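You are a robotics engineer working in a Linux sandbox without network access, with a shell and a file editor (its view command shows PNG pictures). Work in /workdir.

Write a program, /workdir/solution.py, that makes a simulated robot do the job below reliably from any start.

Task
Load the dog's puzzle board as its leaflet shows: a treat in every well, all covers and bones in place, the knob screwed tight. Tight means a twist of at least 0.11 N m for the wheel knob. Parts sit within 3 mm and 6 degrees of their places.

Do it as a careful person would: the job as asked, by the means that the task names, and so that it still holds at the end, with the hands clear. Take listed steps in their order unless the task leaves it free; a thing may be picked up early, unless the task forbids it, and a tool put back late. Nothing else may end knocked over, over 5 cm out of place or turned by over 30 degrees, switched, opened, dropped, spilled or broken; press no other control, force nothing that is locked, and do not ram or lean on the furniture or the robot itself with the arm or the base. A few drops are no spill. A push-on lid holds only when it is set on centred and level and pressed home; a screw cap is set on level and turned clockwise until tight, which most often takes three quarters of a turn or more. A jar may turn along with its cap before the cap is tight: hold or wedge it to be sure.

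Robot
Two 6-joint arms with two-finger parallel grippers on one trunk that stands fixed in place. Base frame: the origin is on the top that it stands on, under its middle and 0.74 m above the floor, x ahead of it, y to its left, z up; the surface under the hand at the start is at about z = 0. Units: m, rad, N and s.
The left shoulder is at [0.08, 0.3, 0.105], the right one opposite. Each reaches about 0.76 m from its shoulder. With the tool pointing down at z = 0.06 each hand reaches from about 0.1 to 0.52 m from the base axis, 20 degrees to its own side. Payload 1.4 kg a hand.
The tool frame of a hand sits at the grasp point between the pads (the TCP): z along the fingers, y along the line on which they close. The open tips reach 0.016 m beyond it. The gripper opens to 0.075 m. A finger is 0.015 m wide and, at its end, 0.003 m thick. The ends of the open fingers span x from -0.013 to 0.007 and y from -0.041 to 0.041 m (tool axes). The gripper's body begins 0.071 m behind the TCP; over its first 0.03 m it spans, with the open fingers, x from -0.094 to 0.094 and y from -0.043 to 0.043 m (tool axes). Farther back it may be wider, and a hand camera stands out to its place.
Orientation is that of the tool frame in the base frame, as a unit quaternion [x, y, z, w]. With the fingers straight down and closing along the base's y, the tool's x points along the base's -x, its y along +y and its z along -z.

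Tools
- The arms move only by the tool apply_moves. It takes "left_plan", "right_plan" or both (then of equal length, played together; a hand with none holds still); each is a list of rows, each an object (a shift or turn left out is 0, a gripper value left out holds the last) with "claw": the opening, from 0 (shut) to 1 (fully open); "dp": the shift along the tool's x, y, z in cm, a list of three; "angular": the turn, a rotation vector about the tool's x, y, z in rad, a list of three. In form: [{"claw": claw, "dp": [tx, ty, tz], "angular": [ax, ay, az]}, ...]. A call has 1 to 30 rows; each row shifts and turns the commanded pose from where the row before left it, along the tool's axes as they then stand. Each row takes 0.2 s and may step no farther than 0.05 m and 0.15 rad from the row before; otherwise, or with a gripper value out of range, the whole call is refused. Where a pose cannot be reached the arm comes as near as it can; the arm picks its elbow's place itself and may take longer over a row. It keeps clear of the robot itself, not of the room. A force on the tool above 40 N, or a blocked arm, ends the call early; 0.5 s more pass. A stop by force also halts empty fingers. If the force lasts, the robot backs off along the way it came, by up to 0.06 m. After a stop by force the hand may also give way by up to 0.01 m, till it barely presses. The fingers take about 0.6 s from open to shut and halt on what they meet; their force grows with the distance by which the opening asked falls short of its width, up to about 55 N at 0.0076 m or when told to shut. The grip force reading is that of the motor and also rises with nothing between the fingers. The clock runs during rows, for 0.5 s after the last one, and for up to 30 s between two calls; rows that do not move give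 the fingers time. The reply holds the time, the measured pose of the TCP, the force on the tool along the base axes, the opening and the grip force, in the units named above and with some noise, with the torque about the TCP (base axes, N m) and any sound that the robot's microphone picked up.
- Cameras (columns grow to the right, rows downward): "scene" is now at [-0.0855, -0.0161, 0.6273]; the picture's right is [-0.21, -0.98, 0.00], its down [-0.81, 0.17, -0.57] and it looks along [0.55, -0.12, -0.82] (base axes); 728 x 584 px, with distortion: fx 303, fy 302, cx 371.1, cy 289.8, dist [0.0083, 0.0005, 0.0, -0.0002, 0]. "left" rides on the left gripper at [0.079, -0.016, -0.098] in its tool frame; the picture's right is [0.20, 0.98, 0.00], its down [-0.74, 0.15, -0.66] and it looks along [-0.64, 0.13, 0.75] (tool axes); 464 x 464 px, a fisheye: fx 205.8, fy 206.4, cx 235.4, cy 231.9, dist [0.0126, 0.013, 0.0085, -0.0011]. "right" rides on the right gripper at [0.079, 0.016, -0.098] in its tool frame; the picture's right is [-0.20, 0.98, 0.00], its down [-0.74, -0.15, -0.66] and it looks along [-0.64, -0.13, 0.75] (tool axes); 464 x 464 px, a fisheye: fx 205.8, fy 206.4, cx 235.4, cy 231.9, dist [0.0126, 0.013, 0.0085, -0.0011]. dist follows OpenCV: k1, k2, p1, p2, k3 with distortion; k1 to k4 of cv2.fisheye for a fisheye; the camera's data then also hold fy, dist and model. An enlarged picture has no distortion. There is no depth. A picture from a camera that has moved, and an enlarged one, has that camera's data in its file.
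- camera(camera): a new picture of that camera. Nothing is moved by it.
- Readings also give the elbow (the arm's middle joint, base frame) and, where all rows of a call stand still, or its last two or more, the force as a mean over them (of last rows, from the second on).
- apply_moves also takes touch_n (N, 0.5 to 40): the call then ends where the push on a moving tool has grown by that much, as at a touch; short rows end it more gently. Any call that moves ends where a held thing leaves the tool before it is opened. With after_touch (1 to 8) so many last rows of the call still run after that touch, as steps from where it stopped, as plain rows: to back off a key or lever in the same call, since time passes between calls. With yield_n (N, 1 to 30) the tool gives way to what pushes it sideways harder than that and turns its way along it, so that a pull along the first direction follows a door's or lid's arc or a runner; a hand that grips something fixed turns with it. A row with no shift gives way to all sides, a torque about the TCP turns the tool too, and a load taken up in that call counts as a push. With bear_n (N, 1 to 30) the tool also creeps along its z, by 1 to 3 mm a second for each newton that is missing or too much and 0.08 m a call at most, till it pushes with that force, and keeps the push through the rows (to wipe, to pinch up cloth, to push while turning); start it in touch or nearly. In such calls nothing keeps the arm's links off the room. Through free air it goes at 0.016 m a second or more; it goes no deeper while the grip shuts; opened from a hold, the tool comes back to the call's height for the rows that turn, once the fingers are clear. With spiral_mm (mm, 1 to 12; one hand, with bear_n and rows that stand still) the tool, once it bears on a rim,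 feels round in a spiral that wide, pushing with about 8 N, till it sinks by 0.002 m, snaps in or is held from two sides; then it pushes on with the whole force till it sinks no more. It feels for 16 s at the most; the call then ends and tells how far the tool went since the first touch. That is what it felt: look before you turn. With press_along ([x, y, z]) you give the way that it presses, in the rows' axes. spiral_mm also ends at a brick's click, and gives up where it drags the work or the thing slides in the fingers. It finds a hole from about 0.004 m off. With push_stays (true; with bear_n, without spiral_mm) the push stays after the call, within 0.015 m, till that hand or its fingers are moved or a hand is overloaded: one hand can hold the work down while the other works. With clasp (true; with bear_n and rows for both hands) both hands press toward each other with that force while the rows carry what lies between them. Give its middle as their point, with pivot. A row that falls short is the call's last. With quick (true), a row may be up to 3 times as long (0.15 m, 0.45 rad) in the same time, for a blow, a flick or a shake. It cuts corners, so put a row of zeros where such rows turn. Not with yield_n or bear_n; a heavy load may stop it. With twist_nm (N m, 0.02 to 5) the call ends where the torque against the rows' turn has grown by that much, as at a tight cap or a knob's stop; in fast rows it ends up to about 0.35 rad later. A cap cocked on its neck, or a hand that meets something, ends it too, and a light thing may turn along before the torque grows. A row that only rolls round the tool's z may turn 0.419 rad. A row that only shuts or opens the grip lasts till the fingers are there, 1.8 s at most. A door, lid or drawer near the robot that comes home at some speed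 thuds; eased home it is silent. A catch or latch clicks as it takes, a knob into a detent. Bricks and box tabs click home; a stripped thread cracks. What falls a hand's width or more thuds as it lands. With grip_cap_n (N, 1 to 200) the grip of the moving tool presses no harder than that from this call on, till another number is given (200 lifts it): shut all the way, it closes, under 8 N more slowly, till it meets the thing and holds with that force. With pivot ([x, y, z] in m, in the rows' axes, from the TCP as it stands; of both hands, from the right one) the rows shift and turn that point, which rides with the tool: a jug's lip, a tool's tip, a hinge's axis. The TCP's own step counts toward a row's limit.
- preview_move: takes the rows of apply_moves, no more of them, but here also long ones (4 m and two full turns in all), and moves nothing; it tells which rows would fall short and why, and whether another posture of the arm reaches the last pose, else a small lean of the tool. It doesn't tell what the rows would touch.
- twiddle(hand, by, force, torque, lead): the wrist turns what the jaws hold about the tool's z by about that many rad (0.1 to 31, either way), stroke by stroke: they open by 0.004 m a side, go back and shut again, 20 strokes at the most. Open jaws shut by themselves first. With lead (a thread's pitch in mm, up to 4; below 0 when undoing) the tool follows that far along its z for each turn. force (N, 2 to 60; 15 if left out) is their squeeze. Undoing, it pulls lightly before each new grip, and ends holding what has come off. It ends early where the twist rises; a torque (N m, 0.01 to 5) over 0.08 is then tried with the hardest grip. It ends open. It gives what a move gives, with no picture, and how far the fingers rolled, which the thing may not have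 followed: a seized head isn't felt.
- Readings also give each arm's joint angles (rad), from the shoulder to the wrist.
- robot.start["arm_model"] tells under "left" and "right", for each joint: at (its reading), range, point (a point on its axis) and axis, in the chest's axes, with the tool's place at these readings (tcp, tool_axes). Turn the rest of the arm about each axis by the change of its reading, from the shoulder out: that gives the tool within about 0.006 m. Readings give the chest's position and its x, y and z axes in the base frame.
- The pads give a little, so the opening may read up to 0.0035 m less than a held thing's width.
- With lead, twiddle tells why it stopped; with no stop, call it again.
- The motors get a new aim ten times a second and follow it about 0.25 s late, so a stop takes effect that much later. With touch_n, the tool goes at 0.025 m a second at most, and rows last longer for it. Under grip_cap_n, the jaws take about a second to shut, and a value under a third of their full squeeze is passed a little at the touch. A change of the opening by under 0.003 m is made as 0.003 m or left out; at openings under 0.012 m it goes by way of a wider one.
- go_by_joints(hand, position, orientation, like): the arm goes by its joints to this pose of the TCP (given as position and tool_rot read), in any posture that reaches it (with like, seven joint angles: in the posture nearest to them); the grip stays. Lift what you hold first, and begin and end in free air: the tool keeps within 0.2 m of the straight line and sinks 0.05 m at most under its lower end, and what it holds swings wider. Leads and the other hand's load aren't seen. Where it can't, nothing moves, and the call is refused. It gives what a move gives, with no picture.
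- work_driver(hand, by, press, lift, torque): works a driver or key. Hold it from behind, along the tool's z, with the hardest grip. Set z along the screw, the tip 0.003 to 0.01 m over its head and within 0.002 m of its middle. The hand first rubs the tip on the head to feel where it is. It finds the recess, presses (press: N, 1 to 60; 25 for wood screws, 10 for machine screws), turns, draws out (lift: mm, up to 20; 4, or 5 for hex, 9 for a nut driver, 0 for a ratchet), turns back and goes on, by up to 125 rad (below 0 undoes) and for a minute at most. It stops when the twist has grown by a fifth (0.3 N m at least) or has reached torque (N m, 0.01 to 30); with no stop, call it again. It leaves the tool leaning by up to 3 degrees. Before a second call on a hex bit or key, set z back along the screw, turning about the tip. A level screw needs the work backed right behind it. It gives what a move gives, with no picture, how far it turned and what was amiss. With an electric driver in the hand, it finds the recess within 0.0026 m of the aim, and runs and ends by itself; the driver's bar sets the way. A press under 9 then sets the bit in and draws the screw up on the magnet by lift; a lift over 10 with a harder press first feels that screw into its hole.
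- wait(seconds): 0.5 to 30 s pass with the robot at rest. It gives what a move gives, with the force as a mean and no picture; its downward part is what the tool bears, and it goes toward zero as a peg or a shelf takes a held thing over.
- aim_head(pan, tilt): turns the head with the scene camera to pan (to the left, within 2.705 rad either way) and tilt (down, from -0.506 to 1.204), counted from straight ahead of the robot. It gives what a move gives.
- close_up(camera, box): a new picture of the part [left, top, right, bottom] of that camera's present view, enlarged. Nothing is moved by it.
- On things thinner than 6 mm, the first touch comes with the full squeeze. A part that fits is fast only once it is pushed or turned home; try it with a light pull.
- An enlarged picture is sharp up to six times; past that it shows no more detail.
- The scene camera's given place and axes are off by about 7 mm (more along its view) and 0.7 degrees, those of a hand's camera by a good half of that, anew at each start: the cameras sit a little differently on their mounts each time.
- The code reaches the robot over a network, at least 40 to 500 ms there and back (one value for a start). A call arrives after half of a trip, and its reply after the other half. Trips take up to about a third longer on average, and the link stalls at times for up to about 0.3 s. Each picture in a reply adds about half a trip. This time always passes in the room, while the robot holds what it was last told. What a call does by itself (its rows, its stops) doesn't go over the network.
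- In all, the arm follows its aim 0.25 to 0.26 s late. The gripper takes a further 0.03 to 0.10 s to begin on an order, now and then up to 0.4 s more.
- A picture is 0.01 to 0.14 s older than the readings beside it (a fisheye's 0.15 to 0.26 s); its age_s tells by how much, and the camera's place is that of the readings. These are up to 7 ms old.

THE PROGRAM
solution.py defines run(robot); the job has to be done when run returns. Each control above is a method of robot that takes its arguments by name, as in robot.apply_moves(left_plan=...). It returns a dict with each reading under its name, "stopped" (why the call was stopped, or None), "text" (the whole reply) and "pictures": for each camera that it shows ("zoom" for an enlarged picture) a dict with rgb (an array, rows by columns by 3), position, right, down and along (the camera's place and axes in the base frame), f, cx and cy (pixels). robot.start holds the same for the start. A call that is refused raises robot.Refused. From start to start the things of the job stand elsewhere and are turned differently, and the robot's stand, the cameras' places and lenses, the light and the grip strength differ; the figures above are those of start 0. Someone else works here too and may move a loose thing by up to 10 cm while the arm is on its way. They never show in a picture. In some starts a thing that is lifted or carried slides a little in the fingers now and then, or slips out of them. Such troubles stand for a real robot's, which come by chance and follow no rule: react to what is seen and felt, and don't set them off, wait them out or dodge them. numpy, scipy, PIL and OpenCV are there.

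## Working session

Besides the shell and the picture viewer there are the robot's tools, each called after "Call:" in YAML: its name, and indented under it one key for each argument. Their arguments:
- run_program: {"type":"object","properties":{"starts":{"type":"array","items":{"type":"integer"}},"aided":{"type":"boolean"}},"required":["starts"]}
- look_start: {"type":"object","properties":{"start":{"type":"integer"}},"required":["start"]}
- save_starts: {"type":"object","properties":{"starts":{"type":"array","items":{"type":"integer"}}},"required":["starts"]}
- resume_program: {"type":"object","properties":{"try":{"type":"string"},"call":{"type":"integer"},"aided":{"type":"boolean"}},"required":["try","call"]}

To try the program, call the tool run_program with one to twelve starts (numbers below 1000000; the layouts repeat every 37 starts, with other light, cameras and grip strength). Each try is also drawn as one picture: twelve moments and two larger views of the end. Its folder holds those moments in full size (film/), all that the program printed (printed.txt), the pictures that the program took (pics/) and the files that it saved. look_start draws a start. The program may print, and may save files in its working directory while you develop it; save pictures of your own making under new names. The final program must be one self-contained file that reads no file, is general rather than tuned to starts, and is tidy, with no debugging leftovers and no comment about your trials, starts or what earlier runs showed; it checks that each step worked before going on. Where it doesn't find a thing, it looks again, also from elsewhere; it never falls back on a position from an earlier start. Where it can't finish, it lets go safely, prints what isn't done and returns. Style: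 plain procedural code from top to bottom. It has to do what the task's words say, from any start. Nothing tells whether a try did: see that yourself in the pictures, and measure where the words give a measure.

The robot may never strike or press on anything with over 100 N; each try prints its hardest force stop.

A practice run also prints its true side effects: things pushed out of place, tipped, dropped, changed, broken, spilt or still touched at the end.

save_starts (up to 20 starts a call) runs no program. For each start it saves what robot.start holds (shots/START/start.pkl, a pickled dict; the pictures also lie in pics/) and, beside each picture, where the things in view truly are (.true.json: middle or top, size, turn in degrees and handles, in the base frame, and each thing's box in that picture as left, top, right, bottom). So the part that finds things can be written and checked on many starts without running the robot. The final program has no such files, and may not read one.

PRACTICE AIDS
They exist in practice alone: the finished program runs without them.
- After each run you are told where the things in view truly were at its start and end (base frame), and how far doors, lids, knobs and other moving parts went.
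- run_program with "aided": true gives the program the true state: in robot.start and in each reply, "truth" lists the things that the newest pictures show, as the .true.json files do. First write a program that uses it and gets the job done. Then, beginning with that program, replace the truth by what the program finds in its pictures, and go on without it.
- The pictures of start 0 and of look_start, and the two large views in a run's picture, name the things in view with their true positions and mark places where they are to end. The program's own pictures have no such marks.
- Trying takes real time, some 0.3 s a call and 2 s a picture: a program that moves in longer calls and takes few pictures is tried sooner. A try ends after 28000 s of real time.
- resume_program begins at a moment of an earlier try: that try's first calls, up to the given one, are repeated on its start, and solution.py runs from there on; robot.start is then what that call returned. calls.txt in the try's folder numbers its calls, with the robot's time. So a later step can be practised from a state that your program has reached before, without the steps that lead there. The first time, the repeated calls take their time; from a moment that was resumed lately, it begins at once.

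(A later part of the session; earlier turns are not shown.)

```bash
cd /workdir && ls && wc -l src/* && cat build.sh resume.sh && cat src/a_base.py
```

```text
build.sh
dev
pics
resume.sh
runs
shots
solution.py
src
start0
tools_layout.py
  311 src/a_base.py
  511 src/b_vision.py
  280 src/c_motion.py
  350 src/d_look.py
  590 src/e_task.py
 2042 total
#!/bin/bash
# build.sh [final] [extra file]
cd /workdir
if [ "$1" = final ]; then cat src/[a-z]_*.py | grep -v '#DBG$' > solution.py; else cat src/[a-z]_*.py $1 > solution.py; fi
python -m pyflakes solution.py 2>/dev/null; python -c "import ast;ast.parse(open('solution.py').read())"; wc -l solution.py
#!/bin/bash
# resume.sh run call [extra file]
cd /workdir; ./build.sh $3
python - "$1" "$2" <<'PY'
import sys,base64
b=base64.b64encode(open(f'runs/{sys.argv[1]}/states/{sys.argv[2]}','rb').read()).decode()
s=open('solution.py').read().replace('RESUME = None  #DBG',f'RESUME = "{b}"  #DBG'); open('solution.py','w').write(s); print(len(b))
PY
"""Loads the dog's puzzle board in the leaflet's order: treats, wheel, knob, cups, sliders, bones.

The head camera finds the board and the parts. Each arm learns the error of its own readings
by looking at the board. Every part is measured with the hand camera before it is gripped,
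again in the fingers above its place, and once more after it has been let go.

Poses are 4 x 4 matrices, lengths are in m. The board's frame lies in the middle of its top,
x from the wheel to the sliders, y the way the sliders are pushed. A part's frame lies in the
middle of its underside.
"""
import cv2
import numpy as np
from scipy import ndimage
from scipy.optimize import least_squares
from scipy.spatial.transform import Rotation
import os, pickle, time  #DBG

MM = 0.001
DEG = np.pi / 180
HANDS = ('left', 'right')
SIDE = {'left': 1.0, 'right': -1.0}

# The board and the tray.
BOARD_HALF = np.array([165, 85]) * MM
BOARD_TOP = 33 * MM
POST = np.array([-92, 0]) * MM
POST_TOP = 34 * MM
RECESS = 7 * MM
RAIL_TOP = 3.4 * MM
WELL_RADIUS = 15 * MM
WHEEL_WELLS = [POST + 38 * MM * np.array([np.cos(a), np.sin(a)]) for a in (90 * DEG, 210 * DEG, 330 * DEG)]
SEATS = [np.array([8, y]) * MM for y in (42, -42)]
TRACKS = [68 * MM, 126 * MM]
SLIDER_WELLS = [np.array([x, 26 * MM]) for x in TRACKS]
WELLS = [(well, 14 * MM) for well in WHEEL_WELLS] + [(well, 21 * MM) for well in SEATS + SLIDER_WELLS]
TRACK_MOUTH = -27 * MM
TRACK_END = 26.5 * MM
KNOB_ON = 30.5 * MM
KNOB_HOME = 23 * MM
THREAD_PITCH = 1.25 * MM
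TIGHT = 0.2
TRAY_HALF = np.array([100, 95]) * MM
TRAY_FLOOR = 4 * MM
TRAY_RIM = 10 * MM

# The parts. radius and height bound a part, and rough is how far its outline may stray. width is what
# the fingers hold, tip how far above its underside their ends then lie, and force their squeeze.
# period is the turn that leaves it the same (0: round).
PARTS = {
    'treat': dict(count=7, radius=11 * MM, height=12 * MM, rough=0.5 * MM, width=21.5 * MM, tip=4.5 * MM, force=6, period=0),
    'wheel': dict(count=1, radius=62 * MM, height=22 * MM, rough=0.3 * MM, width=26 * MM, tip=9 * MM, force=25, period=2 * np.pi),
    'knob': dict(count=1, radius=16 * MM, height=21 * MM, rough=0.5 * MM, width=31 * MM, tip=4 * MM, force=20, period=0),
    'cup': dict(count=2, radius=22 * MM, height=41 * MM, rough=0.2 * MM, width=40 * MM, tip=18 * MM, force=12, period=0),
    'slider': dict(count=2, radius=30 * MM, height=27 * MM, rough=0.25 * MM, width=16 * MM, tip=14 * MM, force=20, period=np.pi),
    'bone': dict(count=2, radius=28 * MM, height=22 * MM, rough=0.25 * MM, width=50 * MM, tip=11.5 * MM, force=20, period=np.pi),
}

# The share of a part's outline that has to fit a picture, and the share that leaves no doubt.
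GOOD_FIT = 0.5
CLOSE_FIT = 0.7

# The arms.
FOOT = {hand: np.array([0.06, 0.3 * SIDE[hand], 0.105]) for hand in HANDS}
JOINT_LOW = np.array([-2.5, -1.535, 0.55, -1.535, -1.535, -2.059])
JOINT_HIGH = np.array([2.5, 2.059, 3.054, 1.535, 1.535, 2.059])
PARKED = np.array([0.0, -0.6, 1.3, 1.0, 0.0, 0.0])
RAISED = np.array([0.0, 0.0, 1.3, 1.4, 0.0, 0.0])
DRAWN_IN = np.array([0.0, 1.7, 1.44])
WRIST_TO_TCP = np.array([44, 0, 166.3]) * MM
FINGER_END = 16 * MM
FULL_OPENING = 75 * MM

# A finger's sections in mm: z, from x, to x, thickness.
FINGER = ((16, -7, 6, 3), (8, -13, 7, 4), (0, -19, 7, 5), (-10, -26, 8, 6), (-20, -33, 8, 8), (-45, -52, 8, 18))

# The balls that the robot keeps off its own body, in mm: x, y, z in the tool's frame, and radius.
HAND_BALLS = np.array([(x, side * y, z, radius) for side in (-1, 1) for x, y, z, radius in (
    (-6, 38, -8, 26), (-48, 43, -35, 22), (-79, 52, -73, 25), (-79, 0, -73, 25), (0, 60, -62, 18),
    (86, 12, -121, 25), (-42, 0, -165, 38), (-52, 53, -235, 43))])

# The part of the table that is searched and mapped.
MAP_X, MAP_Y, MAP_CELL = (0.0, 0.75), (-0.8, 0.8), 5 * MM


class Unfinished(Exception):
    """The job can't be taken any further."""


def log(*words):  #DBG
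    with open('log.txt', 'a') as f, np.printoptions(suppress=True, linewidth=250):  #DBG
        print(*[np.round(w, 2) if isinstance(w, (np.ndarray, float)) else w for w in words], file=f)  #DBG
def keep(S, tag, pic, **more):  #DBG
    raw = dict(pic['raw']); raw['rgb'] = cv2.imencode('.jpg', raw['rgb'], [cv2.IMWRITE_JPEG_QUALITY, 97, cv2.IMWRITE_JPEG_SAMPLING_FACTOR, cv2.IMWRITE_JPEG_SAMPLING_FACTOR_444])[1]  #DBG
    with open('kept.pkl', 'ab') as f: pickle.dump(dict(tag=tag, raw=raw, gains=pic['gains'], pose=pic['pose'], board_pose=pic.get('board_pose'), near_fingers=pic.get('near_fingers'), hand=pic.get('hand'), opening=pic.get('opening'), tool=pic.get('tool'), n=pic['n'], time=S['now']['time_s'], **more), f)  #DBG
    log('        [', tag, pic['n'], ']') if tag in ('held', 'check', 'near', 'spot') and more.get('fit', 1) < 0.65 else None  #DBG
def versus(S, kind, T):  #DBG
    things = [t for t in S['now'].get('truth', []) if t['name'].endswith(kind)]  #DBG
    if not things: return np.r_[T[:3, 3] / MM, yaw_of(T) / DEG].round(1)  #DBG
    t = min(things, key=lambda t: distance(T[:2, 3], t['centre']))  #DBG
    z = BOARD_TOP if kind == 'board' else t['foot_top_z'][0]  #DBG
    return 'vs ' + str(np.r_[(T[:3, 3] - [*t['centre'][:2], z]) / MM, wrap(yaw_of(T) - t['yaw'] * DEG, PARTS.get(kind, {'period': 2 * np.pi})['period']) / DEG].round(1).tolist())  #DBG
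def resumed(S):  #DBG
    import zlib, base64; old = pickle.loads(zlib.decompress(base64.b64decode(RESUME))); old.pop('places', None); S.update(old)  #DBG
    for part in S['parts']:  #DBG
        if part['place']: part['place'] = next(p for p in S['places'] if p['name'] == part['place']['name'])  #DBG
        if part['place'] and part['kind'] == 'knob': S['tight'] = True  #DBG
RESUME = None  #DBG
def checkpoint(S, name):  #DBG
    n = S['calls'] + S['pics'] + 1; log(name, 'time', S['now']['time_s'], 'call', n)  #DBG
    state = {k: v for k, v in S.items() if k not in ('robot', 'now', 'lenses')}  #DBG
    state['now'] = {k: v for k, v in S['now'].items() if k != 'pictures'}  #DBG
    state['lenses'] = {k: {**v, 'rgb': np.broadcast_to(np.uint8(0), v['rgb'].shape)} for k, v in S['lenses'].items()}  #DBG
    import zlib; os.makedirs('states', exist_ok=True); open(f'states/{n}', 'wb').write(zlib.compress(pickle.dumps(state)))  #DBG
#DBG
#DBG
# ---------------------------------------------------------------- geometry

def rx(a):
    c, s = np.cos(a), np.sin(a)
    return np.array([[1, 0, 0], [0, c, -s], [0, s, c]])


def ry(a):
    c, s = np.cos(a), np.sin(a)
    return np.array([[c, 0, s], [0, 1, 0], [-s, 0, c]])


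def rz(a):
    c, s = np.cos(a), np.sin(a)
    return np.array([[c, -s, 0], [s, c, 0], [0, 0, 1]])


def pose(rotation, position):
    T = np.eye(4)
    T[:3, :3] = rotation
    T[:3, 3] = position
    return T


def shift(x, y, z):
    return pose(np.eye(3), [x, y, z])


def raised(T, height):
    return shift(0, 0, height) @ T


def upright(xy, z, yaw=0.0):
    return pose(rz(yaw), [xy[0], xy[1], z])


def turned(T, angle):
    return T @ upright((0, 0), 0, angle)


def inv(T):
    return pose(T[:3, :3].T, -T[:3, :3].T @ T[:3, 3])


def apply(T, points):
    return points @ T[:3, :3].T + T[:3, 3]


def spread_out(poses, points):
    """The same points at each of many poses."""
    return points @ np.swapaxes(poses[:, :3, :3], 1, 2) + poses[:, None, :3, 3]


def local(T, xy):
    """Level places in the frame of an upright pose."""
    return (xy - T[:2, 3]) @ T[:2, :2]


def twist(v):
    """The pose of a shift v[:3] and a rotation vector v[3:]."""
    return pose(cv2.Rodrigues(np.array(v[3:], float))[0], v[:3])


def untwist(T):
    return np.r_[T[:3, 3], Rotation.from_matrix(T[:3, :3]).as_rotvec()]


def yaw_of(T):
    return np.arctan2(T[1, 0] - T[0, 1], T[0, 0] + T[1, 1])


def lean_of(T):
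    return np.arccos(np.clip(T[2, 2], -1, 1))


def wrap(angle, period=2 * np.pi):
    return (angle + period / 2) % period - period / 2 if period else 0.0


def apart(A, B):
    """The level distance between two poses."""
    return float(np.hypot(*(A[:2, 3] - B[:2, 3])))


def distance(xy, centre):
    return np.hypot(xy[..., 0] - centre[0], xy[..., 1] - centre[1])


def ramp(value, zero, one):
    return np.clip((value - zero) / (one - zero), 0, 1)


def ring(radius, z=0.0, centre=(0.0, 0.0), count=48):
    a = np.arange(count) * 2 * np.pi / count
    return np.c_[centre[0] + radius * np.cos(a), centre[1] + radius * np.sin(a), np.full(count, z)]


def box(x, y, z):
    return np.array([[a, b, c] for a in x for b in y for c in z], float)


# ---------------------------------------------------------------- arm model

def links(hand, q, flaws=np.zeros(7)):
    """The joints as (point, axis) and the tool's pose. flaws: small tilts and link length errors."""
    R = rx(flaws[0]) @ ry(flaws[1]) @ rz(q[0])
    p = FOOT[hand] + R @ [0.02, 0, 0]
    joints = [(FOOT[hand], R[:, 2]), (p, R[:, 1])]
    R = R @ rx(flaws[2]) @ ry(q[1])
    p = p + R @ [0, 0, 0.264 + flaws[3]]
    joints.append((p, R[:, 1]))
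    R = R @ rx(flaws[4]) @ ry(q[2])
    p = p + R @ [-0.06, 0, 0.245 + flaws[5]]
    joints.append((p, R[:, 1]))
    R = R @ ry(q[3])
    p = p + R @ [0, 0, 0.074]
    joints.append((p, R[:, 0]))
    R = R @ rx(q[4]) @ ry(flaws[6]) @ rz(q[5])
    joints.append((p, R[:, 2]))
    return joints, pose(R, p + R @ WRIST_TO_TCP)


def forward(hand, q):
    return links(hand, q)[1]


def backward(hand, T):
    """The joint angles of one or many tool poses, elbow up; out of reach gives a straight elbow."""
    R = T[..., :3, :3]
    x, y, z = np.moveaxis(T[..., :3, 3] - R @ WRIST_TO_TCP - FOOT[hand], -1, 0)
    swing = np.arctan2(y, x)
    c, s = np.cos(swing), np.sin(swing)
    beside = c[..., None] * R[..., 1, :] - s[..., None] * R[..., 0, :]
    pitch = np.arctan2(c * R[..., 0, 2] + s * R[..., 1, 2], R[..., 2, 2]) % (2 * np.pi)
    r = np.hypot(x, y) - 0.02 - 0.074 * np.sin(pitch)
    z = z - 0.074 * np.cos(pitch)
    upper, fore = 0.264, np.hypot(0.06, 0.245)
    bend = np.arccos(np.clip((r * r + z * z - upper ** 2 - fore ** 2) / (2 * upper * fore), -1, 1))
    shoulder = np.arctan2(r, z) - np.arctan2(fore * np.sin(bend), upper + fore * np.cos(bend))
    elbow = bend + np.arctan2(0.06, 0.245)
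    return np.stack([swing, shoulder, elbow, pitch - shoulder - elbow,
                     -np.arcsin(np.clip(beside[..., 2], -1, 1)), np.arctan2(beside[..., 0], beside[..., 1])], -1)


def joint_room(q):
    """How far the tightest joint is from its end."""
    return np.minimum(q - JOINT_LOW, JOINT_HIGH - q).min(-1)


# An arm's errors: 6 joint offsets, 4 joint compliances, 7 flaws, 6 for the camera's mount.
ERRORS_MEAN = np.r_[np.zeros(6), np.array([0.02, 0.09, 0.7, 0.7]) * DEG, 0, -0.012, np.zeros(11)]
ERRORS_SPREAD = np.r_[np.array([1.5, 1.0, 1.0, 3, 3, 3]) * DEG, np.array([0.03, 0.06, 0.25, 0.2]) * DEG,
                      0.005, 0.007, 0.004, 0.001, 0.003, 0.0015, 0.003, [0.005] * 3, [0.5 * DEG] * 3]


def loads(hand, q):
    """The torque of the arm's weight on the four joints that bend under it."""
    joints, tool = links(hand, q)
    p = [point for point, _ in joints]
    masses = np.array([1.2, 1.0, 0.85, 0.7])
    centres = np.array([(p[1] + p[2]) / 2, (p[2] + p[3]) / 2, 0.25 * p[3] + 0.75 * p[4],
                        apply(tool, np.array([-0.03, 0, -0.09]))])
    torques = []
    for k, (point, axis) in enumerate(joints[1:5]):
        arm = masses[k:] @ (centres[k:] - point)
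        torques.append(9.8 * (arm[0] * axis[1] - arm[1] * axis[0]))
    return np.array(torques)


def true_tool(hand, errors, q, load=None):
    """Where the tool truly is when the joints read q."""
    bent = q + errors[:6]
    bent[1:5] += errors[6:10] * (loads(hand, q) if load is None else load)
    return links(hand, bent, errors[10:17])[1]


def mount(hand, errors):
    """The hand camera's pose in the tool's frame."""
    s = SIDE[hand]
    along, right = np.array([-0.6427, 0.1336 * s, 0.7544]), np.array([0.2029 * s, 0.9792, 0])
    axes = Rotation.from_matrix(np.c_[right, np.cross(along, right), along]).as_matrix()
    return pose(axes, [0.0785, -0.016 * s, -0.098]) @ twist(errors[17:])


def joints_for(S, hand, T, rounds=3):
    """The joint readings at which the tool truly has the pose T."""
    errors = S['errors'][hand]
    wanted = backward(hand, T)
    q = wanted - errors[:6]
    for _ in range(rounds):
        if q[2] < JOINT_LOW[2] - 0.15:
            break
        q = q + wanted - backward(hand, true_tool(hand, errors, q))
    return q
```

```bash
cd /workdir && cat src/b_vision.py
```

```text
# ---------------------------------------------------------------- pictures

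def develop(raw, gains, camera_pose, fingers=()):
    """A picture with its colour cast taken out, its hue and saturation, its camera's pose, and where fingers show."""
    pic = {key: raw[key] for key in ('f', 'fy', 'cx', 'cy', 'dist', 'model') if key in raw}
    if 'dist' in raw:
        pic['cx'], pic['cy'] = raw['cx'] - 0.5, raw['cy'] - 0.45
    rgb = raw['rgb'].astype(np.float32) * np.float32(gains)
    soft = cv2.GaussianBlur(rgb, (0, 0), 1.0) + 1
    red, green, blue = np.moveaxis(soft, 2, 0)
    value = soft.max(2)
    pic.update(rgb=cv2.GaussianBlur(rgb, (0, 0), 0.6), soft=soft, value=value, pose=camera_pose,
               hue=(green - blue) / np.maximum(red - blue, 2), sat=1 - soft.min(2) / value,
               warm=(red > green) & (red > blue))
    pic['finger'] = (((pic['sat'] < 0.33) & (value < 85)) | (value < 22)) & (shadow(pic, fingers) > 0)
    pic['near_fingers'] = fingers  #DBG
    pic['raw'] = raw  #DBG
    pic['gains'] = gains  #DBG
    return pic


def given_pose(raw):
    axes = Rotation.from_matrix(np.c_[raw['right'], raw['down'], raw['along']]).as_matrix()
    return pose(axes, raw['position'])


def project(pic, points):
    """The pixels of points that are given in the camera's frame."""
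    x, y, z = points[..., 0], points[..., 1], points[..., 2]
    if pic.get('model') == 'fisheye':
        r = np.hypot(x, y) + 1e-12
        angle = np.arctan2(r, z)
        scale = angle * np.polyval([*pic['dist'][::-1], 1], angle * angle) / r
    else:
        scale = 1 / np.maximum(z, 1e-3)
        if 'dist' in pic:
            r2 = np.minimum((x * x + y * y) * scale * scale, 9)
            scale = scale * (1 + r2 * (pic['dist'][0] + r2 * pic['dist'][1]))
    return np.stack([pic['f'] * x * scale + pic['cx'], pic.get('fy', pic['f']) * y * scale + pic['cy']], -1)


def pixels(pic, points):
    """The pixels of points that are given in the base frame."""
    return project(pic, apply(inv(pic['pose']), points))


def on_level(pic, point, z):
    """Where the line of sight through a point meets the level plane at height z."""
    eye = pic['pose'][:3, 3]
    return eye + (point - eye) * (z - eye[2]) / (point[2] - eye[2])


def in_view(pic, uv, margin=3):
    rows, columns = pic['value'].shape
    u, v = uv[..., 0], uv[..., 1]
    seen = (u > margin) & (u < columns - 1 - margin) & (v > margin) & (v < rows - 1 - margin)
    if pic.get('model') == 'fisheye':
        seen &= np.hypot(u - columns / 2, v - rows / 2) < columns / 2 - 5 - margin
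    return seen


def sample(image, uv):
    flat = uv.reshape(uv.shape[0], -1, 2).astype(np.float32)
    values = cv2.remap(np.asarray(image, np.float32), flat[..., 0], flat[..., 1], cv2.INTER_LINEAR,
                       borderMode=cv2.BORDER_REPLICATE)
    return values.reshape(uv.shape[:-1] + image.shape[2:])


def colour(pic, kind):
    """How much each pixel has the colour of a kind of thing, from 0 to 1."""
    if kind not in pic:
        red, green, blue = np.moveaxis(pic['soft'], 2, 0)
        hue, sat, warm, value = pic['hue'], pic['sat'], pic['warm'], pic['value']
        if kind == 'wheel':
            match = ramp(green / np.maximum(red, blue), 1.02, 1.25) * ramp(blue / red, 0.6, 0.85) * ramp(value, 15, 25)
        elif kind == 'slider':
            match = ramp(blue / red, 1.15, 1.6) * ramp(blue / green, 1.05, 1.25)
        elif kind == 'knob':
            match = warm * ramp(hue, 0.2, 0.12) * ramp(sat, 0.35, 0.48)
        elif kind == 'cup':
            match = warm * ramp(hue, 0.2, 0.27) * ramp(sat, 0.66, 0.76) * ramp(value, 40, 65)
        elif kind == 'treat':
            match = warm * ramp(hue, 0.1, 0.17) * ramp(hue, 0.38, 0.31) * ramp(sat, 0.35, 0.48) * ramp(sat, 0.9, 0.82)
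        elif kind == 'bone':
            match = ramp(sat, 0.36, 0.2) * ramp(value, 70, 100)
        elif kind == 'table':
            match = warm * ramp(hue, 0.2, 0.26) * ramp(sat, 0.3, 0.4) * ramp(sat, 0.85, 0.78) * ramp(value, 35, 50)
        elif kind == 'board':
            match = warm * ramp(hue, 0.45, 0.52) * ramp(sat, 0.2, 0.3) * ramp(value, 60, 90)
        else:
            match = warm * ramp(hue, 0.2, 0.27) * ramp(hue, 0.85, 0.75) * ramp(sat, 0.2, 0.3)
        pic[kind] = match.astype(np.float32)
    return pic[kind]


def outline_colour(pic, kind):
    """An image that falls at a part's outline, also where its side mirrors what lies next to it."""
    if kind == 'knob':
        return colour(pic, kind) - colour(pic, 'wheel')
    if kind == 'slider':
        shaded = ramp(pic['soft'][..., 2] / pic['soft'][..., 0], 0.7, 0.95) * ramp(pic['value'], 110, 80)
        return np.maximum(colour(pic, kind), shaded)
    return colour(pic, kind)


def cast_gains(raw):
    """The gains that give the wooden top, which fills most of the picture, its known colour."""
    rgb = cv2.GaussianBlur(raw['rgb'].astype(np.float32), (0, 0), 2).reshape(-1, 3) + 1
    ratios = rgb[:, 1:] / rgb[:, :1]
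    wood = (rgb[:, 0] > 70) & (ratios[:, 0] > 0.5) & (ratios[:, 0] < 0.8) & (ratios[:, 1] > 0.28) & (ratios[:, 1] < 0.63)
    wood &= ratios[:, 0] - ratios[:, 1] < 0.53 * (1 - ratios[:, 1])
    if wood.sum() < 2000:
        return np.ones(3)
    return np.r_[1, np.array([0.655, 0.435]) / np.median(ratios[wood], 0)]


# ---------------------------------------------------------------- edge fitting

def slope_of(pic, T, points, normals):
    """The pixels of the points and how they move along their normals with each twist of T."""
    uv = project(pic, apply(T, points))
    steps = np.concatenate([np.broadcast_to(np.eye(3)[:, None], (3, len(points), 3)),
                            np.cross(np.eye(3)[:, None], points[None])])
    moved = project(pic, apply(T, points + 1e-5 * steps))
    return uv, ((moved - uv) * normals).sum(2).T / 1e-5


def across(uv, normals, reach):
    """Sampling places on short lines across an edge, half a pixel apart, and their offsets."""
    offsets = np.arange(-reach - 3, reach + 3.01, 0.5)
    along = np.c_[normals[:, 1], -normals[:, 0]]
    return offsets, (uv[:, None, None] + offsets[None, :, None, None] * normals[:, None, None]
                     + np.array([-1.2, 0, 1.2])[None, None, :, None] * along[:, None, None])


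def strongest(offsets, contrast, weight, reach, least):
    """On each line the offset of the best contrast peak, and whether there is one."""
    middle = offsets[5:-5]
    peak = (contrast >= np.roll(contrast, 1, 1)) & (contrast >= np.roll(contrast, -1, 1))
    score = contrast * weight * peak * np.exp(-0.35 * (middle / reach) ** 2)
    k = score[:, 1:-1].argmax(1) + 1
    i = np.arange(len(k))
    a, b, c = contrast[i, k - 1], contrast[i, k], contrast[i, k + 1]
    fine = np.clip(0.5 * (a - c) / np.minimum(a - 2 * b + c, -1e-6), -1, 1)
    return middle[k] + 0.5 * fine, score[i, k] > least


def align(pics, edges, T, prior, spread, pivot, reaches):
    """Moves the pose T (thing in camera) until the thing's edges lie on those of the pictures.

    The thing is believed to be at prior, within spread along and about the axes of pivot.
    Gives the pose, the number of edge points that fit, and the number that should show."""
    fitting = wanted = 0
    for reach in reaches:
        found = [(pic, *edges(pic, T, reach)) for pic in pics]
        wanted = sum(item[4] for item in found)
        found = [item for item in found if len(item[1])]
        fitting = 0
        for _ in range(3 if found else 0):
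            rows, gaps = [], []
            for pic, points, seen, normals, _ in found:
                uv, J = slope_of(pic, T @ pivot, apply(inv(pivot), points), normals)
                rows.append(J)
                gaps.append(((seen - uv) * normals).sum(1))
            J, gap = np.vstack(rows), np.concatenate(gaps)
            weight = 1 / (1 + (gap / max(0.25 * reach, 0.5)) ** 2) / max(0.7, 0.3 * reach) ** 2
            drift = untwist(inv(prior @ pivot) @ T @ pivot)
            step = np.linalg.solve(J.T @ (J * weight[:, None]) + np.diag(spread ** -2.0),
                                   J.T @ (weight * gap) - drift / spread ** 2)
            T = T @ pivot @ twist(step) @ inv(pivot)
            fitting = int((abs(gap) < max(0.5 * reach, 0.8)).sum())
    return twist(untwist(T)), fitting, wanted


# ---------------------------------------------------------------- the board in a picture

def relief(xy, margin=0.0):
    """The board's height over its top at places in its frame; what is high counts as wider by margin."""
    y = xy[..., 1]
    aside = np.minimum(abs(xy[..., 0] - TRACKS[0]), abs(xy[..., 0] - TRACKS[1]))
    height = np.where((abs(xy) < BOARD_HALF + np.expand_dims(margin, -1)).all(-1), 0.0, -BOARD_TOP)
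    height[(aside < 21.1 * MM - margin) & (abs(y + 2 * MM) < 52 * MM - margin)] = -RECESS
    for seat in SEATS:
        height[distance(xy, seat) < 22.8 * MM - margin] = -RECESS
    for well, depth in WELLS:
        height[distance(xy, well) < WELL_RADIUS - margin] = -depth
    height[(abs(aside - 21 * MM) < 5.2 * MM + margin) & (abs(y - 28 * MM) < 28 * MM + margin)] = RAIL_TOP
    height[distance(xy, POST) < 4 * MM + margin] = POST_TOP
    return height


def behind_board(eye, points):
    """Which points the board hides from the eye; both are given in its frame."""
    hidden = np.zeros(len(points), bool)
    for level in (-RECESS, 0.0, RAIL_TOP):
        share = (level - points[:, 2]) / (eye[2] - points[:, 2])
        crossing = points[:, :2] + share[:, None] * (eye[:2] - points[:, :2])
        hidden |= (points[:, 2] < level - 0.2 * MM) & (relief(crossing, 0.7 * MM) >= level)
    return hidden


def board_model():
    """Points on the board's edges and the level directions to their brighter sides."""
    points, normals = [], []

    def circle(centre, z, radius, count):
        points.extend(ring(radius * MM, z, centre, count))
        normals.extend(ring(1, count=count))

    def line(a, b, z, normal, count):
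        t = np.linspace(0.07, 0.93, count)[:, None]
        points.extend(np.c_[np.array(a) * (1 - t) + np.array(b) * t, np.full(count, z)] * MM)
        normals.extend([(*normal, 0)] * count)

    for s in (-1, 1):
        line((-180, 85 * s), (180, 85 * s), 0, (0, -s), 70)
        line((165 * s, -92), (165 * s, 92), 0, (-s, 0), 36)
    for well in WHEEL_WELLS:
        circle(well, 0, 15, 32)
    for seat in SEATS:
        circle(seat, 0, 22.8, 48)
        circle(seat, -RECESS, 15, 32)
    for well in SLIDER_WELLS:
        x = well[0] / MM
        circle(well, -RECESS, 15, 32)
        line((x - 21, -54.1), (x + 21, -54.1), 0, (0, -1), 14)
        line((x - 13, 50), (x + 13, 50), 0, (0, 1), 8)
        for s in (-1, 1):
            line((x + 21.1 * s, -54), (x + 21.1 * s, -4), 0, (s, 0), 16)
            line((x + 15.8 * s, 0), (x + 15.8 * s, 56), 3.4, (-s, 0), 12)
            line((x + 26.2 * s, 0), (x + 26.2 * s, 56), 3.4, (s, 0), 12)
            line((x + 17 * s, -0.2), (x + 25 * s, -0.2), 3.4, (0, -1), 3)
            line((x + 17 * s, 56.1), (x + 25 * s, 56.1), 3.4, (0, 1), 3)
    return np.array(points), np.array(normals, float)


BOARD_POINTS, BOARD_NORMALS = board_model()


def board_outline(pic, T):
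    """The board's edge points that its own shape does not hide, with their pixels and normals."""
    eye = inv(T)[:3, 3]
    hidden = behind_board(eye, BOARD_POINTS)
    hidden |= (BOARD_POINTS[:, 2] > 0) & (((eye - BOARD_POINTS) * BOARD_NORMALS).sum(1) > 0)
    uv = project(pic, apply(T, BOARD_POINTS))
    shown = ~hidden & (apply(T, BOARD_POINTS)[:, 2] > 0.02) & in_view(pic, uv)
    points, outward, uv = BOARD_POINTS[shown], BOARD_NORMALS[shown], uv[shown]
    along = project(pic, apply(T, points + 1e-4 * np.cross(outward, [0, 0, 1]))) - uv
    normals = np.c_[along[:, 1], -along[:, 0]] / (np.hypot(*along.T)[:, None] + 1e-12)
    normals *= np.sign(((project(pic, apply(T, points + 1e-4 * outward)) - uv) * normals).sum(1))[:, None]
    return points, uv, normals


def board_edges(pic, T, reach):
    """Looks for the board's edges within reach pixels of where the pose T puts them."""
    points, uv, normals = board_outline(pic, T)
    if len(points):
        bare = sample(colour(pic, 'wood') * pic.get('uncovered', 1), uv[:, None])[:, 0] > 0.5
        points, uv, normals = points[bare], uv[bare], normals[bare]
    if not len(points):
        return points, uv, normals, 0
    offsets, places = across(uv, normals, reach)
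    light = sample(pic['rgb'], places).mean(2) @ np.float32([0.3, 0.7, 0])
    wood = sample(colour(pic, 'wood'), places[:, :, 1])
    rise = light[:, 7:-3] - light[:, 3:-7]
    weight = wood[:, 10:] * wood[:, :-10] / (light[:, 7:-3] + light[:, 3:-7] + 10)
    offset, good = strongest(offsets, rise, weight, reach, 0.028)
    seen = uv + (offset + 0.2)[:, None] * normals
    return points[good], seen[good], normals[good], len(points)


def board_guesses(pic, T, turn, step):
    """The few best poses of the board among those that differ from T by a turn of the camera."""
    points, _, normals = board_outline(pic, T)
    if len(points) < 30:
        return []
    light = cv2.GaussianBlur(np.log(pic['rgb'] @ np.float32([0.3, 0.7, 0]) + 10), (0, 0), 2.2)
    wood = cv2.erode(colour(pic, 'wood') * pic.get('uncovered', 1), np.ones((7, 7)))
    slopes = np.dstack([cv2.Sobel(light, cv2.CV_32F, 1, 0) * wood, cv2.Sobel(light, cv2.CV_32F, 0, 1) * wood])
    angles = np.arange(-turn, turn + 1e-6, step)
    turns = box(angles, angles, angles[::2])
    turned = np.einsum('kij,nj->kni', Rotation.from_rotvec(turns).as_matrix(), apply(T, points[::2]))
    scores = np.clip((sample(slopes, project(pic, turned)) * normals[::2]).sum(2), -0.3, 0.3).sum(1)
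    best = []
    for k in np.argsort(-scores)[:60]:
        if all(np.linalg.norm(turns[k] - other) > 2.5 * step for other in best):
            best.append(turns[k])
    return [twist(np.r_[0, 0, 0, t]) @ T for t in best[:4]]


def from_above(pic, image, z, cell, xs=MAP_X, ys=MAP_Y):
    """An image laid on the level plane at height z, 0 where out of view, and the cells' places."""
    x, y = np.meshgrid(np.arange(*xs, cell), np.arange(*ys, cell), indexing='ij')
    uv = pixels(pic, np.dstack([x, y, np.full(x.shape, z)]))
    return sample(image, uv) * in_view(pic, uv, 1), np.dstack([x, y])


def spot_slab(pic, evidence, half, z):
    """The pose, up to a half turn, of the rectangle at height z that stands out best in an image."""
    cell = 5 * MM
    top, places = from_above(pic, evidence, z, cell)
    grid = np.dstack(np.meshgrid(*[np.arange(-42, 43) * cell] * 2, indexing='ij'))
    best = (-np.inf, None)
    for yaw in np.arange(0, 180, 3) * DEG:
        beyond = (abs(grid @ rz(yaw)[:2, :2]) - half).max(2)
        inside, around = beyond < 0, (beyond > 0) & (beyond < 0.02)
        score = cv2.filter2D(top, -1, np.float32(inside / inside.sum() - around / around.sum()),
                             borderType=cv2.BORDER_CONSTANT)
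        k = np.unravel_index(score.argmax(), score.shape)
        if score[k] > best[0]:
            best = (score[k], upright(places[k], z, yaw))
    return best[1]


def shadow(pic, solids):
    """An image that is 1 where convex solids, given as points in the base frame, show."""
    image = np.zeros(pic['value'].shape, np.float32)
    for points in solids:
        seen = apply(inv(pic['pose']), points)
        if seen[:, 2].min() > 0.02:
            cv2.fillConvexPoly(image, cv2.convexHull(np.int32(np.round(project(pic, seen)))), 1.0)
    return cv2.dilate(image, np.ones((5, 5)))


# ---------------------------------------------------------------- parts in a picture

def turned_solid(*profile, centre=(0, 0)):
    return np.vstack([ring(r * MM, z * MM, np.array(centre) * MM) for r, z in profile])


def bevelled_plate(x, y, z):
    return np.vstack([box((-x, x), (1 - y, y - 1), (1, z - 1)), box((1 - x, x - 1), (-y, y), (1, z - 1)),
                      box((1 - x, x - 1), (1 - y, y - 1), (0, z))]) * MM


# Each part as a union of convex solids; of the wheel only its bright upper face counts.
SOLIDS = {
    'treat': [turned_solid((10.4, 0), (10.85, 1.5), (10.85, 9.7), (8.5, 12))],
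    'wheel': [turned_solid((62, 5.7))],
    'knob': [turned_solid((15.9, 0), (15.9, 13), (13, 18.5), (6, 20.6))],
    'cup': [turned_solid((22.1, 0), (22.1, 7.1), (18.15, 35.1), (13.5, 41))],
    'slider': [bevelled_plate(20, 22.9, 5.6), turned_solid((7.9, 5), (7.9, 23), (6.2, 27))],
    'bone': [turned_solid((10.1, 0), (10.5, 1), (10.5, 19.9), (8.6, 22), centre=(x, y))
             for x in (-9, 9) for y in (-15.2, 15.2)] + [box((-8.7, 8.7), (-15, 15), (0, 20.5)) * MM],
}
GLOSS = 0.1
HOLES = {'wheel': ring(14 * MM, 5.7 * MM, (0, -38 * MM)), 'cup': ring(2.4 * MM, 40.4 * MM)}
WHEEL_HUB = turned_solid((14, 6), (14, 23))


def flatten(T, points):
    seen = apply(T, points)
    return seen[:, :2] / np.maximum(seen[:, 2:], 0.01)


def within(corners, spots, margin):
    """Which spots lie inside a convex polygon whose corners run as those of cv2.convexHull do."""
    sides = np.roll(corners, -1, 0) - corners
    sides /= np.hypot(*sides.T)[:, None] + 1e-12
    toward = spots[:, None] - corners[None]
    return (sides[:, 0] * toward[..., 1] - sides[:, 1] * toward[..., 0]).min(1) > margin


def part_outline(pic, kind, T):
    """Points on a part's silhouette at the pose T, their pixels and their outward normals."""
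    def hull(solid):
        return solid[cv2.convexHull(np.float32(flatten(T, solid)), returnPoints=False)[:, 0]]

    def walk(corners):
        closed = np.vstack([corners, corners[:1]])
        lengths = np.r_[0, np.cumsum(np.hypot(*np.diff(flatten(T, closed), axis=0).T))]
        at = np.arange(0, lengths[-1], PARTS[kind]['radius'] / 22 / np.linalg.norm(T[:3, 3]))
        k = np.searchsorted(lengths, at, 'right') - 1
        sides = closed[k + 1] - closed[k]
        return closed[k] + sides * ((at - lengths[k]) / (lengths[k + 1] - lengths[k]))[:, None], sides

    if apply(T, np.vstack(SOLIDS[kind]))[:, 2].min() < 0.02:
        return np.zeros((0, 3)), np.zeros((0, 2)), np.zeros((0, 2))
    hulls = [hull(solid) for solid in SOLIDS[kind]]
    pieces = []
    for corners in hulls:
        points, sides = walk(corners)
        for other in hulls:
            if other is not corners:
                keep = ~within(flatten(T, other), flatten(T, points), -0.002)
                points, sides = points[keep], sides[keep]
        pieces.append((points, sides))
    if kind in HOLES and inv(T)[2, 3] > PARTS[kind]['height'] + 0.3 * np.linalg.norm(T[:3, 3]):
        points, sides = walk(hull(HOLES[kind]))
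        keep = ~within(flatten(T, hull(WHEEL_HUB)), flatten(T, points), -0.002) | (kind != 'wheel')
        pieces.append((points[keep], -sides[keep]))
    points, sides = (np.vstack(part) for part in zip(*pieces))
    uv = project(pic, apply(T, points))
    along = project(pic, apply(T, points + 0.01 * sides)) - uv
    normals = np.c_[along[:, 1], -along[:, 0]] / (np.hypot(*along.T)[:, None] + 1e-12)
    if 'board_pose' in pic:
        camera = inv(pic['board_pose']) @ pic['pose']
        keep = ~behind_board(camera[:3, 3], apply(camera @ T, points))
        keep |= sample(colour(pic, kind), (uv + normals)[:, None])[:, 0] > 0.7
        points, uv, normals = points[keep], uv[keep], normals[keep]
    return points, uv, normals


def part_edges(pic, kind, T, reach):
    """Looks for a part's silhouette within reach pixels of where the pose T puts it."""
    points, uv, normals = part_outline(pic, kind, T)
    shown = in_view(pic, uv)
    if shown.any():
        shown &= sample(pic['finger'], uv[:, None] + np.array([-2, 0, 3])[:, None] * normals[:, None]).max(1) < 0.5
    points, uv, normals = points[shown], uv[shown], normals[shown]
    if not len(points):
        return points, uv, normals, 0
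    offsets, places = across(uv, normals, reach)
    rgb = sample(pic['rgb'], places).mean(2)
    contrast = np.linalg.norm(rgb[:, 7:-3] - rgb[:, 3:-7], axis=2)
    own = sample(outline_colour(pic, kind), places[:, :, 1])
    finger = sample(pic['finger'], places[:, :, 1])
    if kind == 'bone':
        sat = sample(pic['sat'], places).mean(2)
        weight = ramp(sat[:, 10:] - sat[:, :-10], 0.02, 0.1) * ramp(sat[:, :-10], 0.5, 0.4) * ramp(sat[:, 10:], 0.3, 0.42)
    else:
        weight = np.maximum(own[:, :-10] - own[:, 10:], 0)
    if kind in ('cup', 'knob'):
        weight = np.maximum(weight, GLOSS)
    weight = weight * (1 - finger[:, 10:]) * (1 - finger[:, :-10])
    offset, good = strongest(offsets, contrast, weight, reach, 2.5)
    return points[good], (uv + offset[:, None] * normals)[good], normals[good], len(points)


def hole_turn(pic, T):
    """The turn that brings the hole of the wheel at T (in the camera) to where the picture shows it."""
    middle = HOLES['wheel'].mean(0)
    turns = np.array([upright((0, 0), 0, yaw) for yaw in np.arange(0, 360, 1.5) * DEG])
    score = 0
    for size, weight in ((0.5, 0.4), (0.85, 0.6), (1.15, -0.6)):
        uv = project(pic, spread_out(T @ turns, middle + size * (HOLES['wheel'] - middle)))
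        score = score + weight * (sample((1 - colour(pic, 'wheel')) * ~pic['finger'], uv) * in_view(pic, uv)).mean(1)
    return turns[score.argmax() if score.max() > max(0.35, score[0] + 0.08) else 0]


def fit_part(pic, kind, guesses, spread, pivot=np.eye(4), slack=6 * MM):
    """A part's pose in the base frame and the share of its outline that fits.

    Of the guessed poses, each shifted in the picture by up to slack, the best is refined."""
    guesses = [inv(pic['pose']) @ guess for guess in guesses]
    per_m = pic['f'] / np.linalg.norm(guesses[0][:3, 3])
    step = max(1.0, min(slack, PARTS[kind]['radius']) / 8 * per_m)
    steps = np.arange(-slack * per_m, slack * per_m + 1e-6, step)
    shifts = box(steps, steps, [0])[:, :2]
    own = cv2.GaussianBlur(colour(pic, kind), (0, 0), 0.6 * step)
    free = cv2.erode(np.float32(~pic['finger']), np.ones((5, 5)))
    best, T, prior = -np.inf, guesses[0], guesses[0]
    for guess in guesses:
        points, uv, normals = part_outline(pic, kind, guess)
        if len(points) < 8:
            continue
        inner, outer = (uv[None, ::2] + shifts[:, None] + side * 1.5 * step * normals[::2] for side in (-1, 1))
        scores = ((sample(own, inner) - sample(own, outer)) * sample(free, outer) * in_view(pic, outer)).mean(1)
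        if scores.max() > best:
            du, dv = shifts[scores.argmax()] / pic['f']
            best, prior = scores.max(), guess
            T = pose(guess[:3, :3], apply(twist([0, 0, 0, -dv, du, 0]), guess[:3, 3]))

    def edges(pic, T, reach):
        return part_edges(pic, kind, T, reach)

    reaches = [max(2.0, k * step) for k in (3, 2, 1.3)] + [1.6 + 1.5 * PARTS[kind]['rough'] * per_m] * 2
    T, fitting, wanted = align([pic], edges, T, prior, spread, pivot, reaches)
    if kind == 'wheel':
        turn = hole_turn(pic, T)
        T, fitting, wanted = align([pic], edges, T @ turn, prior @ turn, spread, inv(turn) @ pivot, reaches[2:])
    whole = len(part_outline(pic, kind, T)[0])
    return pic['pose'] @ T, fitting / max(wanted, 0.4 * whole, 20)


def fit_standing(pic, kind, xy, z):
    """The pose of a part that stands upright near xy on a surface at height z, and how well it fits."""
    shape = PARTS[kind]
    spread = np.array([0.03, 0.03, 1.5 * MM, 0.3 * DEG, 0.3 * DEG, 15 * DEG if shape['period'] else 1e-3])
    guesses = [upright(xy, z, yaw) for yaw in np.arange(0, shape['period'] or 0.1, 12 * DEG)]
    T, _ = fit_part(pic, kind, guesses, spread, slack=max(8 * MM, 0.5 * shape['height']))
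    return fit_part(pic, kind, [upright(on_level(pic, T[:3, 3], z), z, yaw_of(T))], spread, slack=2 * MM)


def fit_askew(pic, kind, guesses, T, fit):
    """Tries guessed poses, leaning every way, against a pose T and its fit. Gives the clearly better pair."""
    shape = PARTS[kind]
    leans = [np.eye(4)] + [twist([0, 0, 9 * DEG * shape['radius'], *axis]) for axis in ring(9 * DEG, count=6)]
    spread = np.array([0.02, 0.02, 5 * MM, 8 * DEG, 8 * DEG, 15 * DEG if shape['period'] else 1e-3])
    best = (T, fit)
    for lean in leans if fit < 0.85 else []:
        other = fit_part(pic, kind, [guess @ lean for guess in guesses], spread, slack=8 * MM)
        if other[1] > max(best[1], fit + 0.15, CLOSE_FIT):
            best = other
    return best


def spot_parts(pic, kind, z, xs=MAP_X, ys=MAP_Y):
    """Scores and places of blobs with the colour and size of a part that stands at height z."""
    part = PARTS[kind]
    cell = max(2 * MM, part['radius'] / 10)
    level = z + part['height'] * {'wheel': 0.2, 'slider': 0.25, 'bone': 0.9}.get(kind, 0.5)
    top, places = from_above(pic, colour(pic, kind), level, cell, xs, ys)
    r = np.hypot(*np.meshgrid(*[np.arange(-21, 22) * cell / part['radius']] * 2))
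    core, rim = r < 0.8, (r > 1.35) & (r < 1.9)
    score = cv2.filter2D(top, -1, np.float32(core / core.sum() - 1.3 * rim / rim.sum()))
    score = cv2.GaussianBlur(score, (0, 0), 1.0)
    peaks = (score > 0.2) & (score == ndimage.maximum_filter(score, int(2.4 * part['radius'] / cell) | 1))
    return list(zip(score[peaks], places[peaks]))
```

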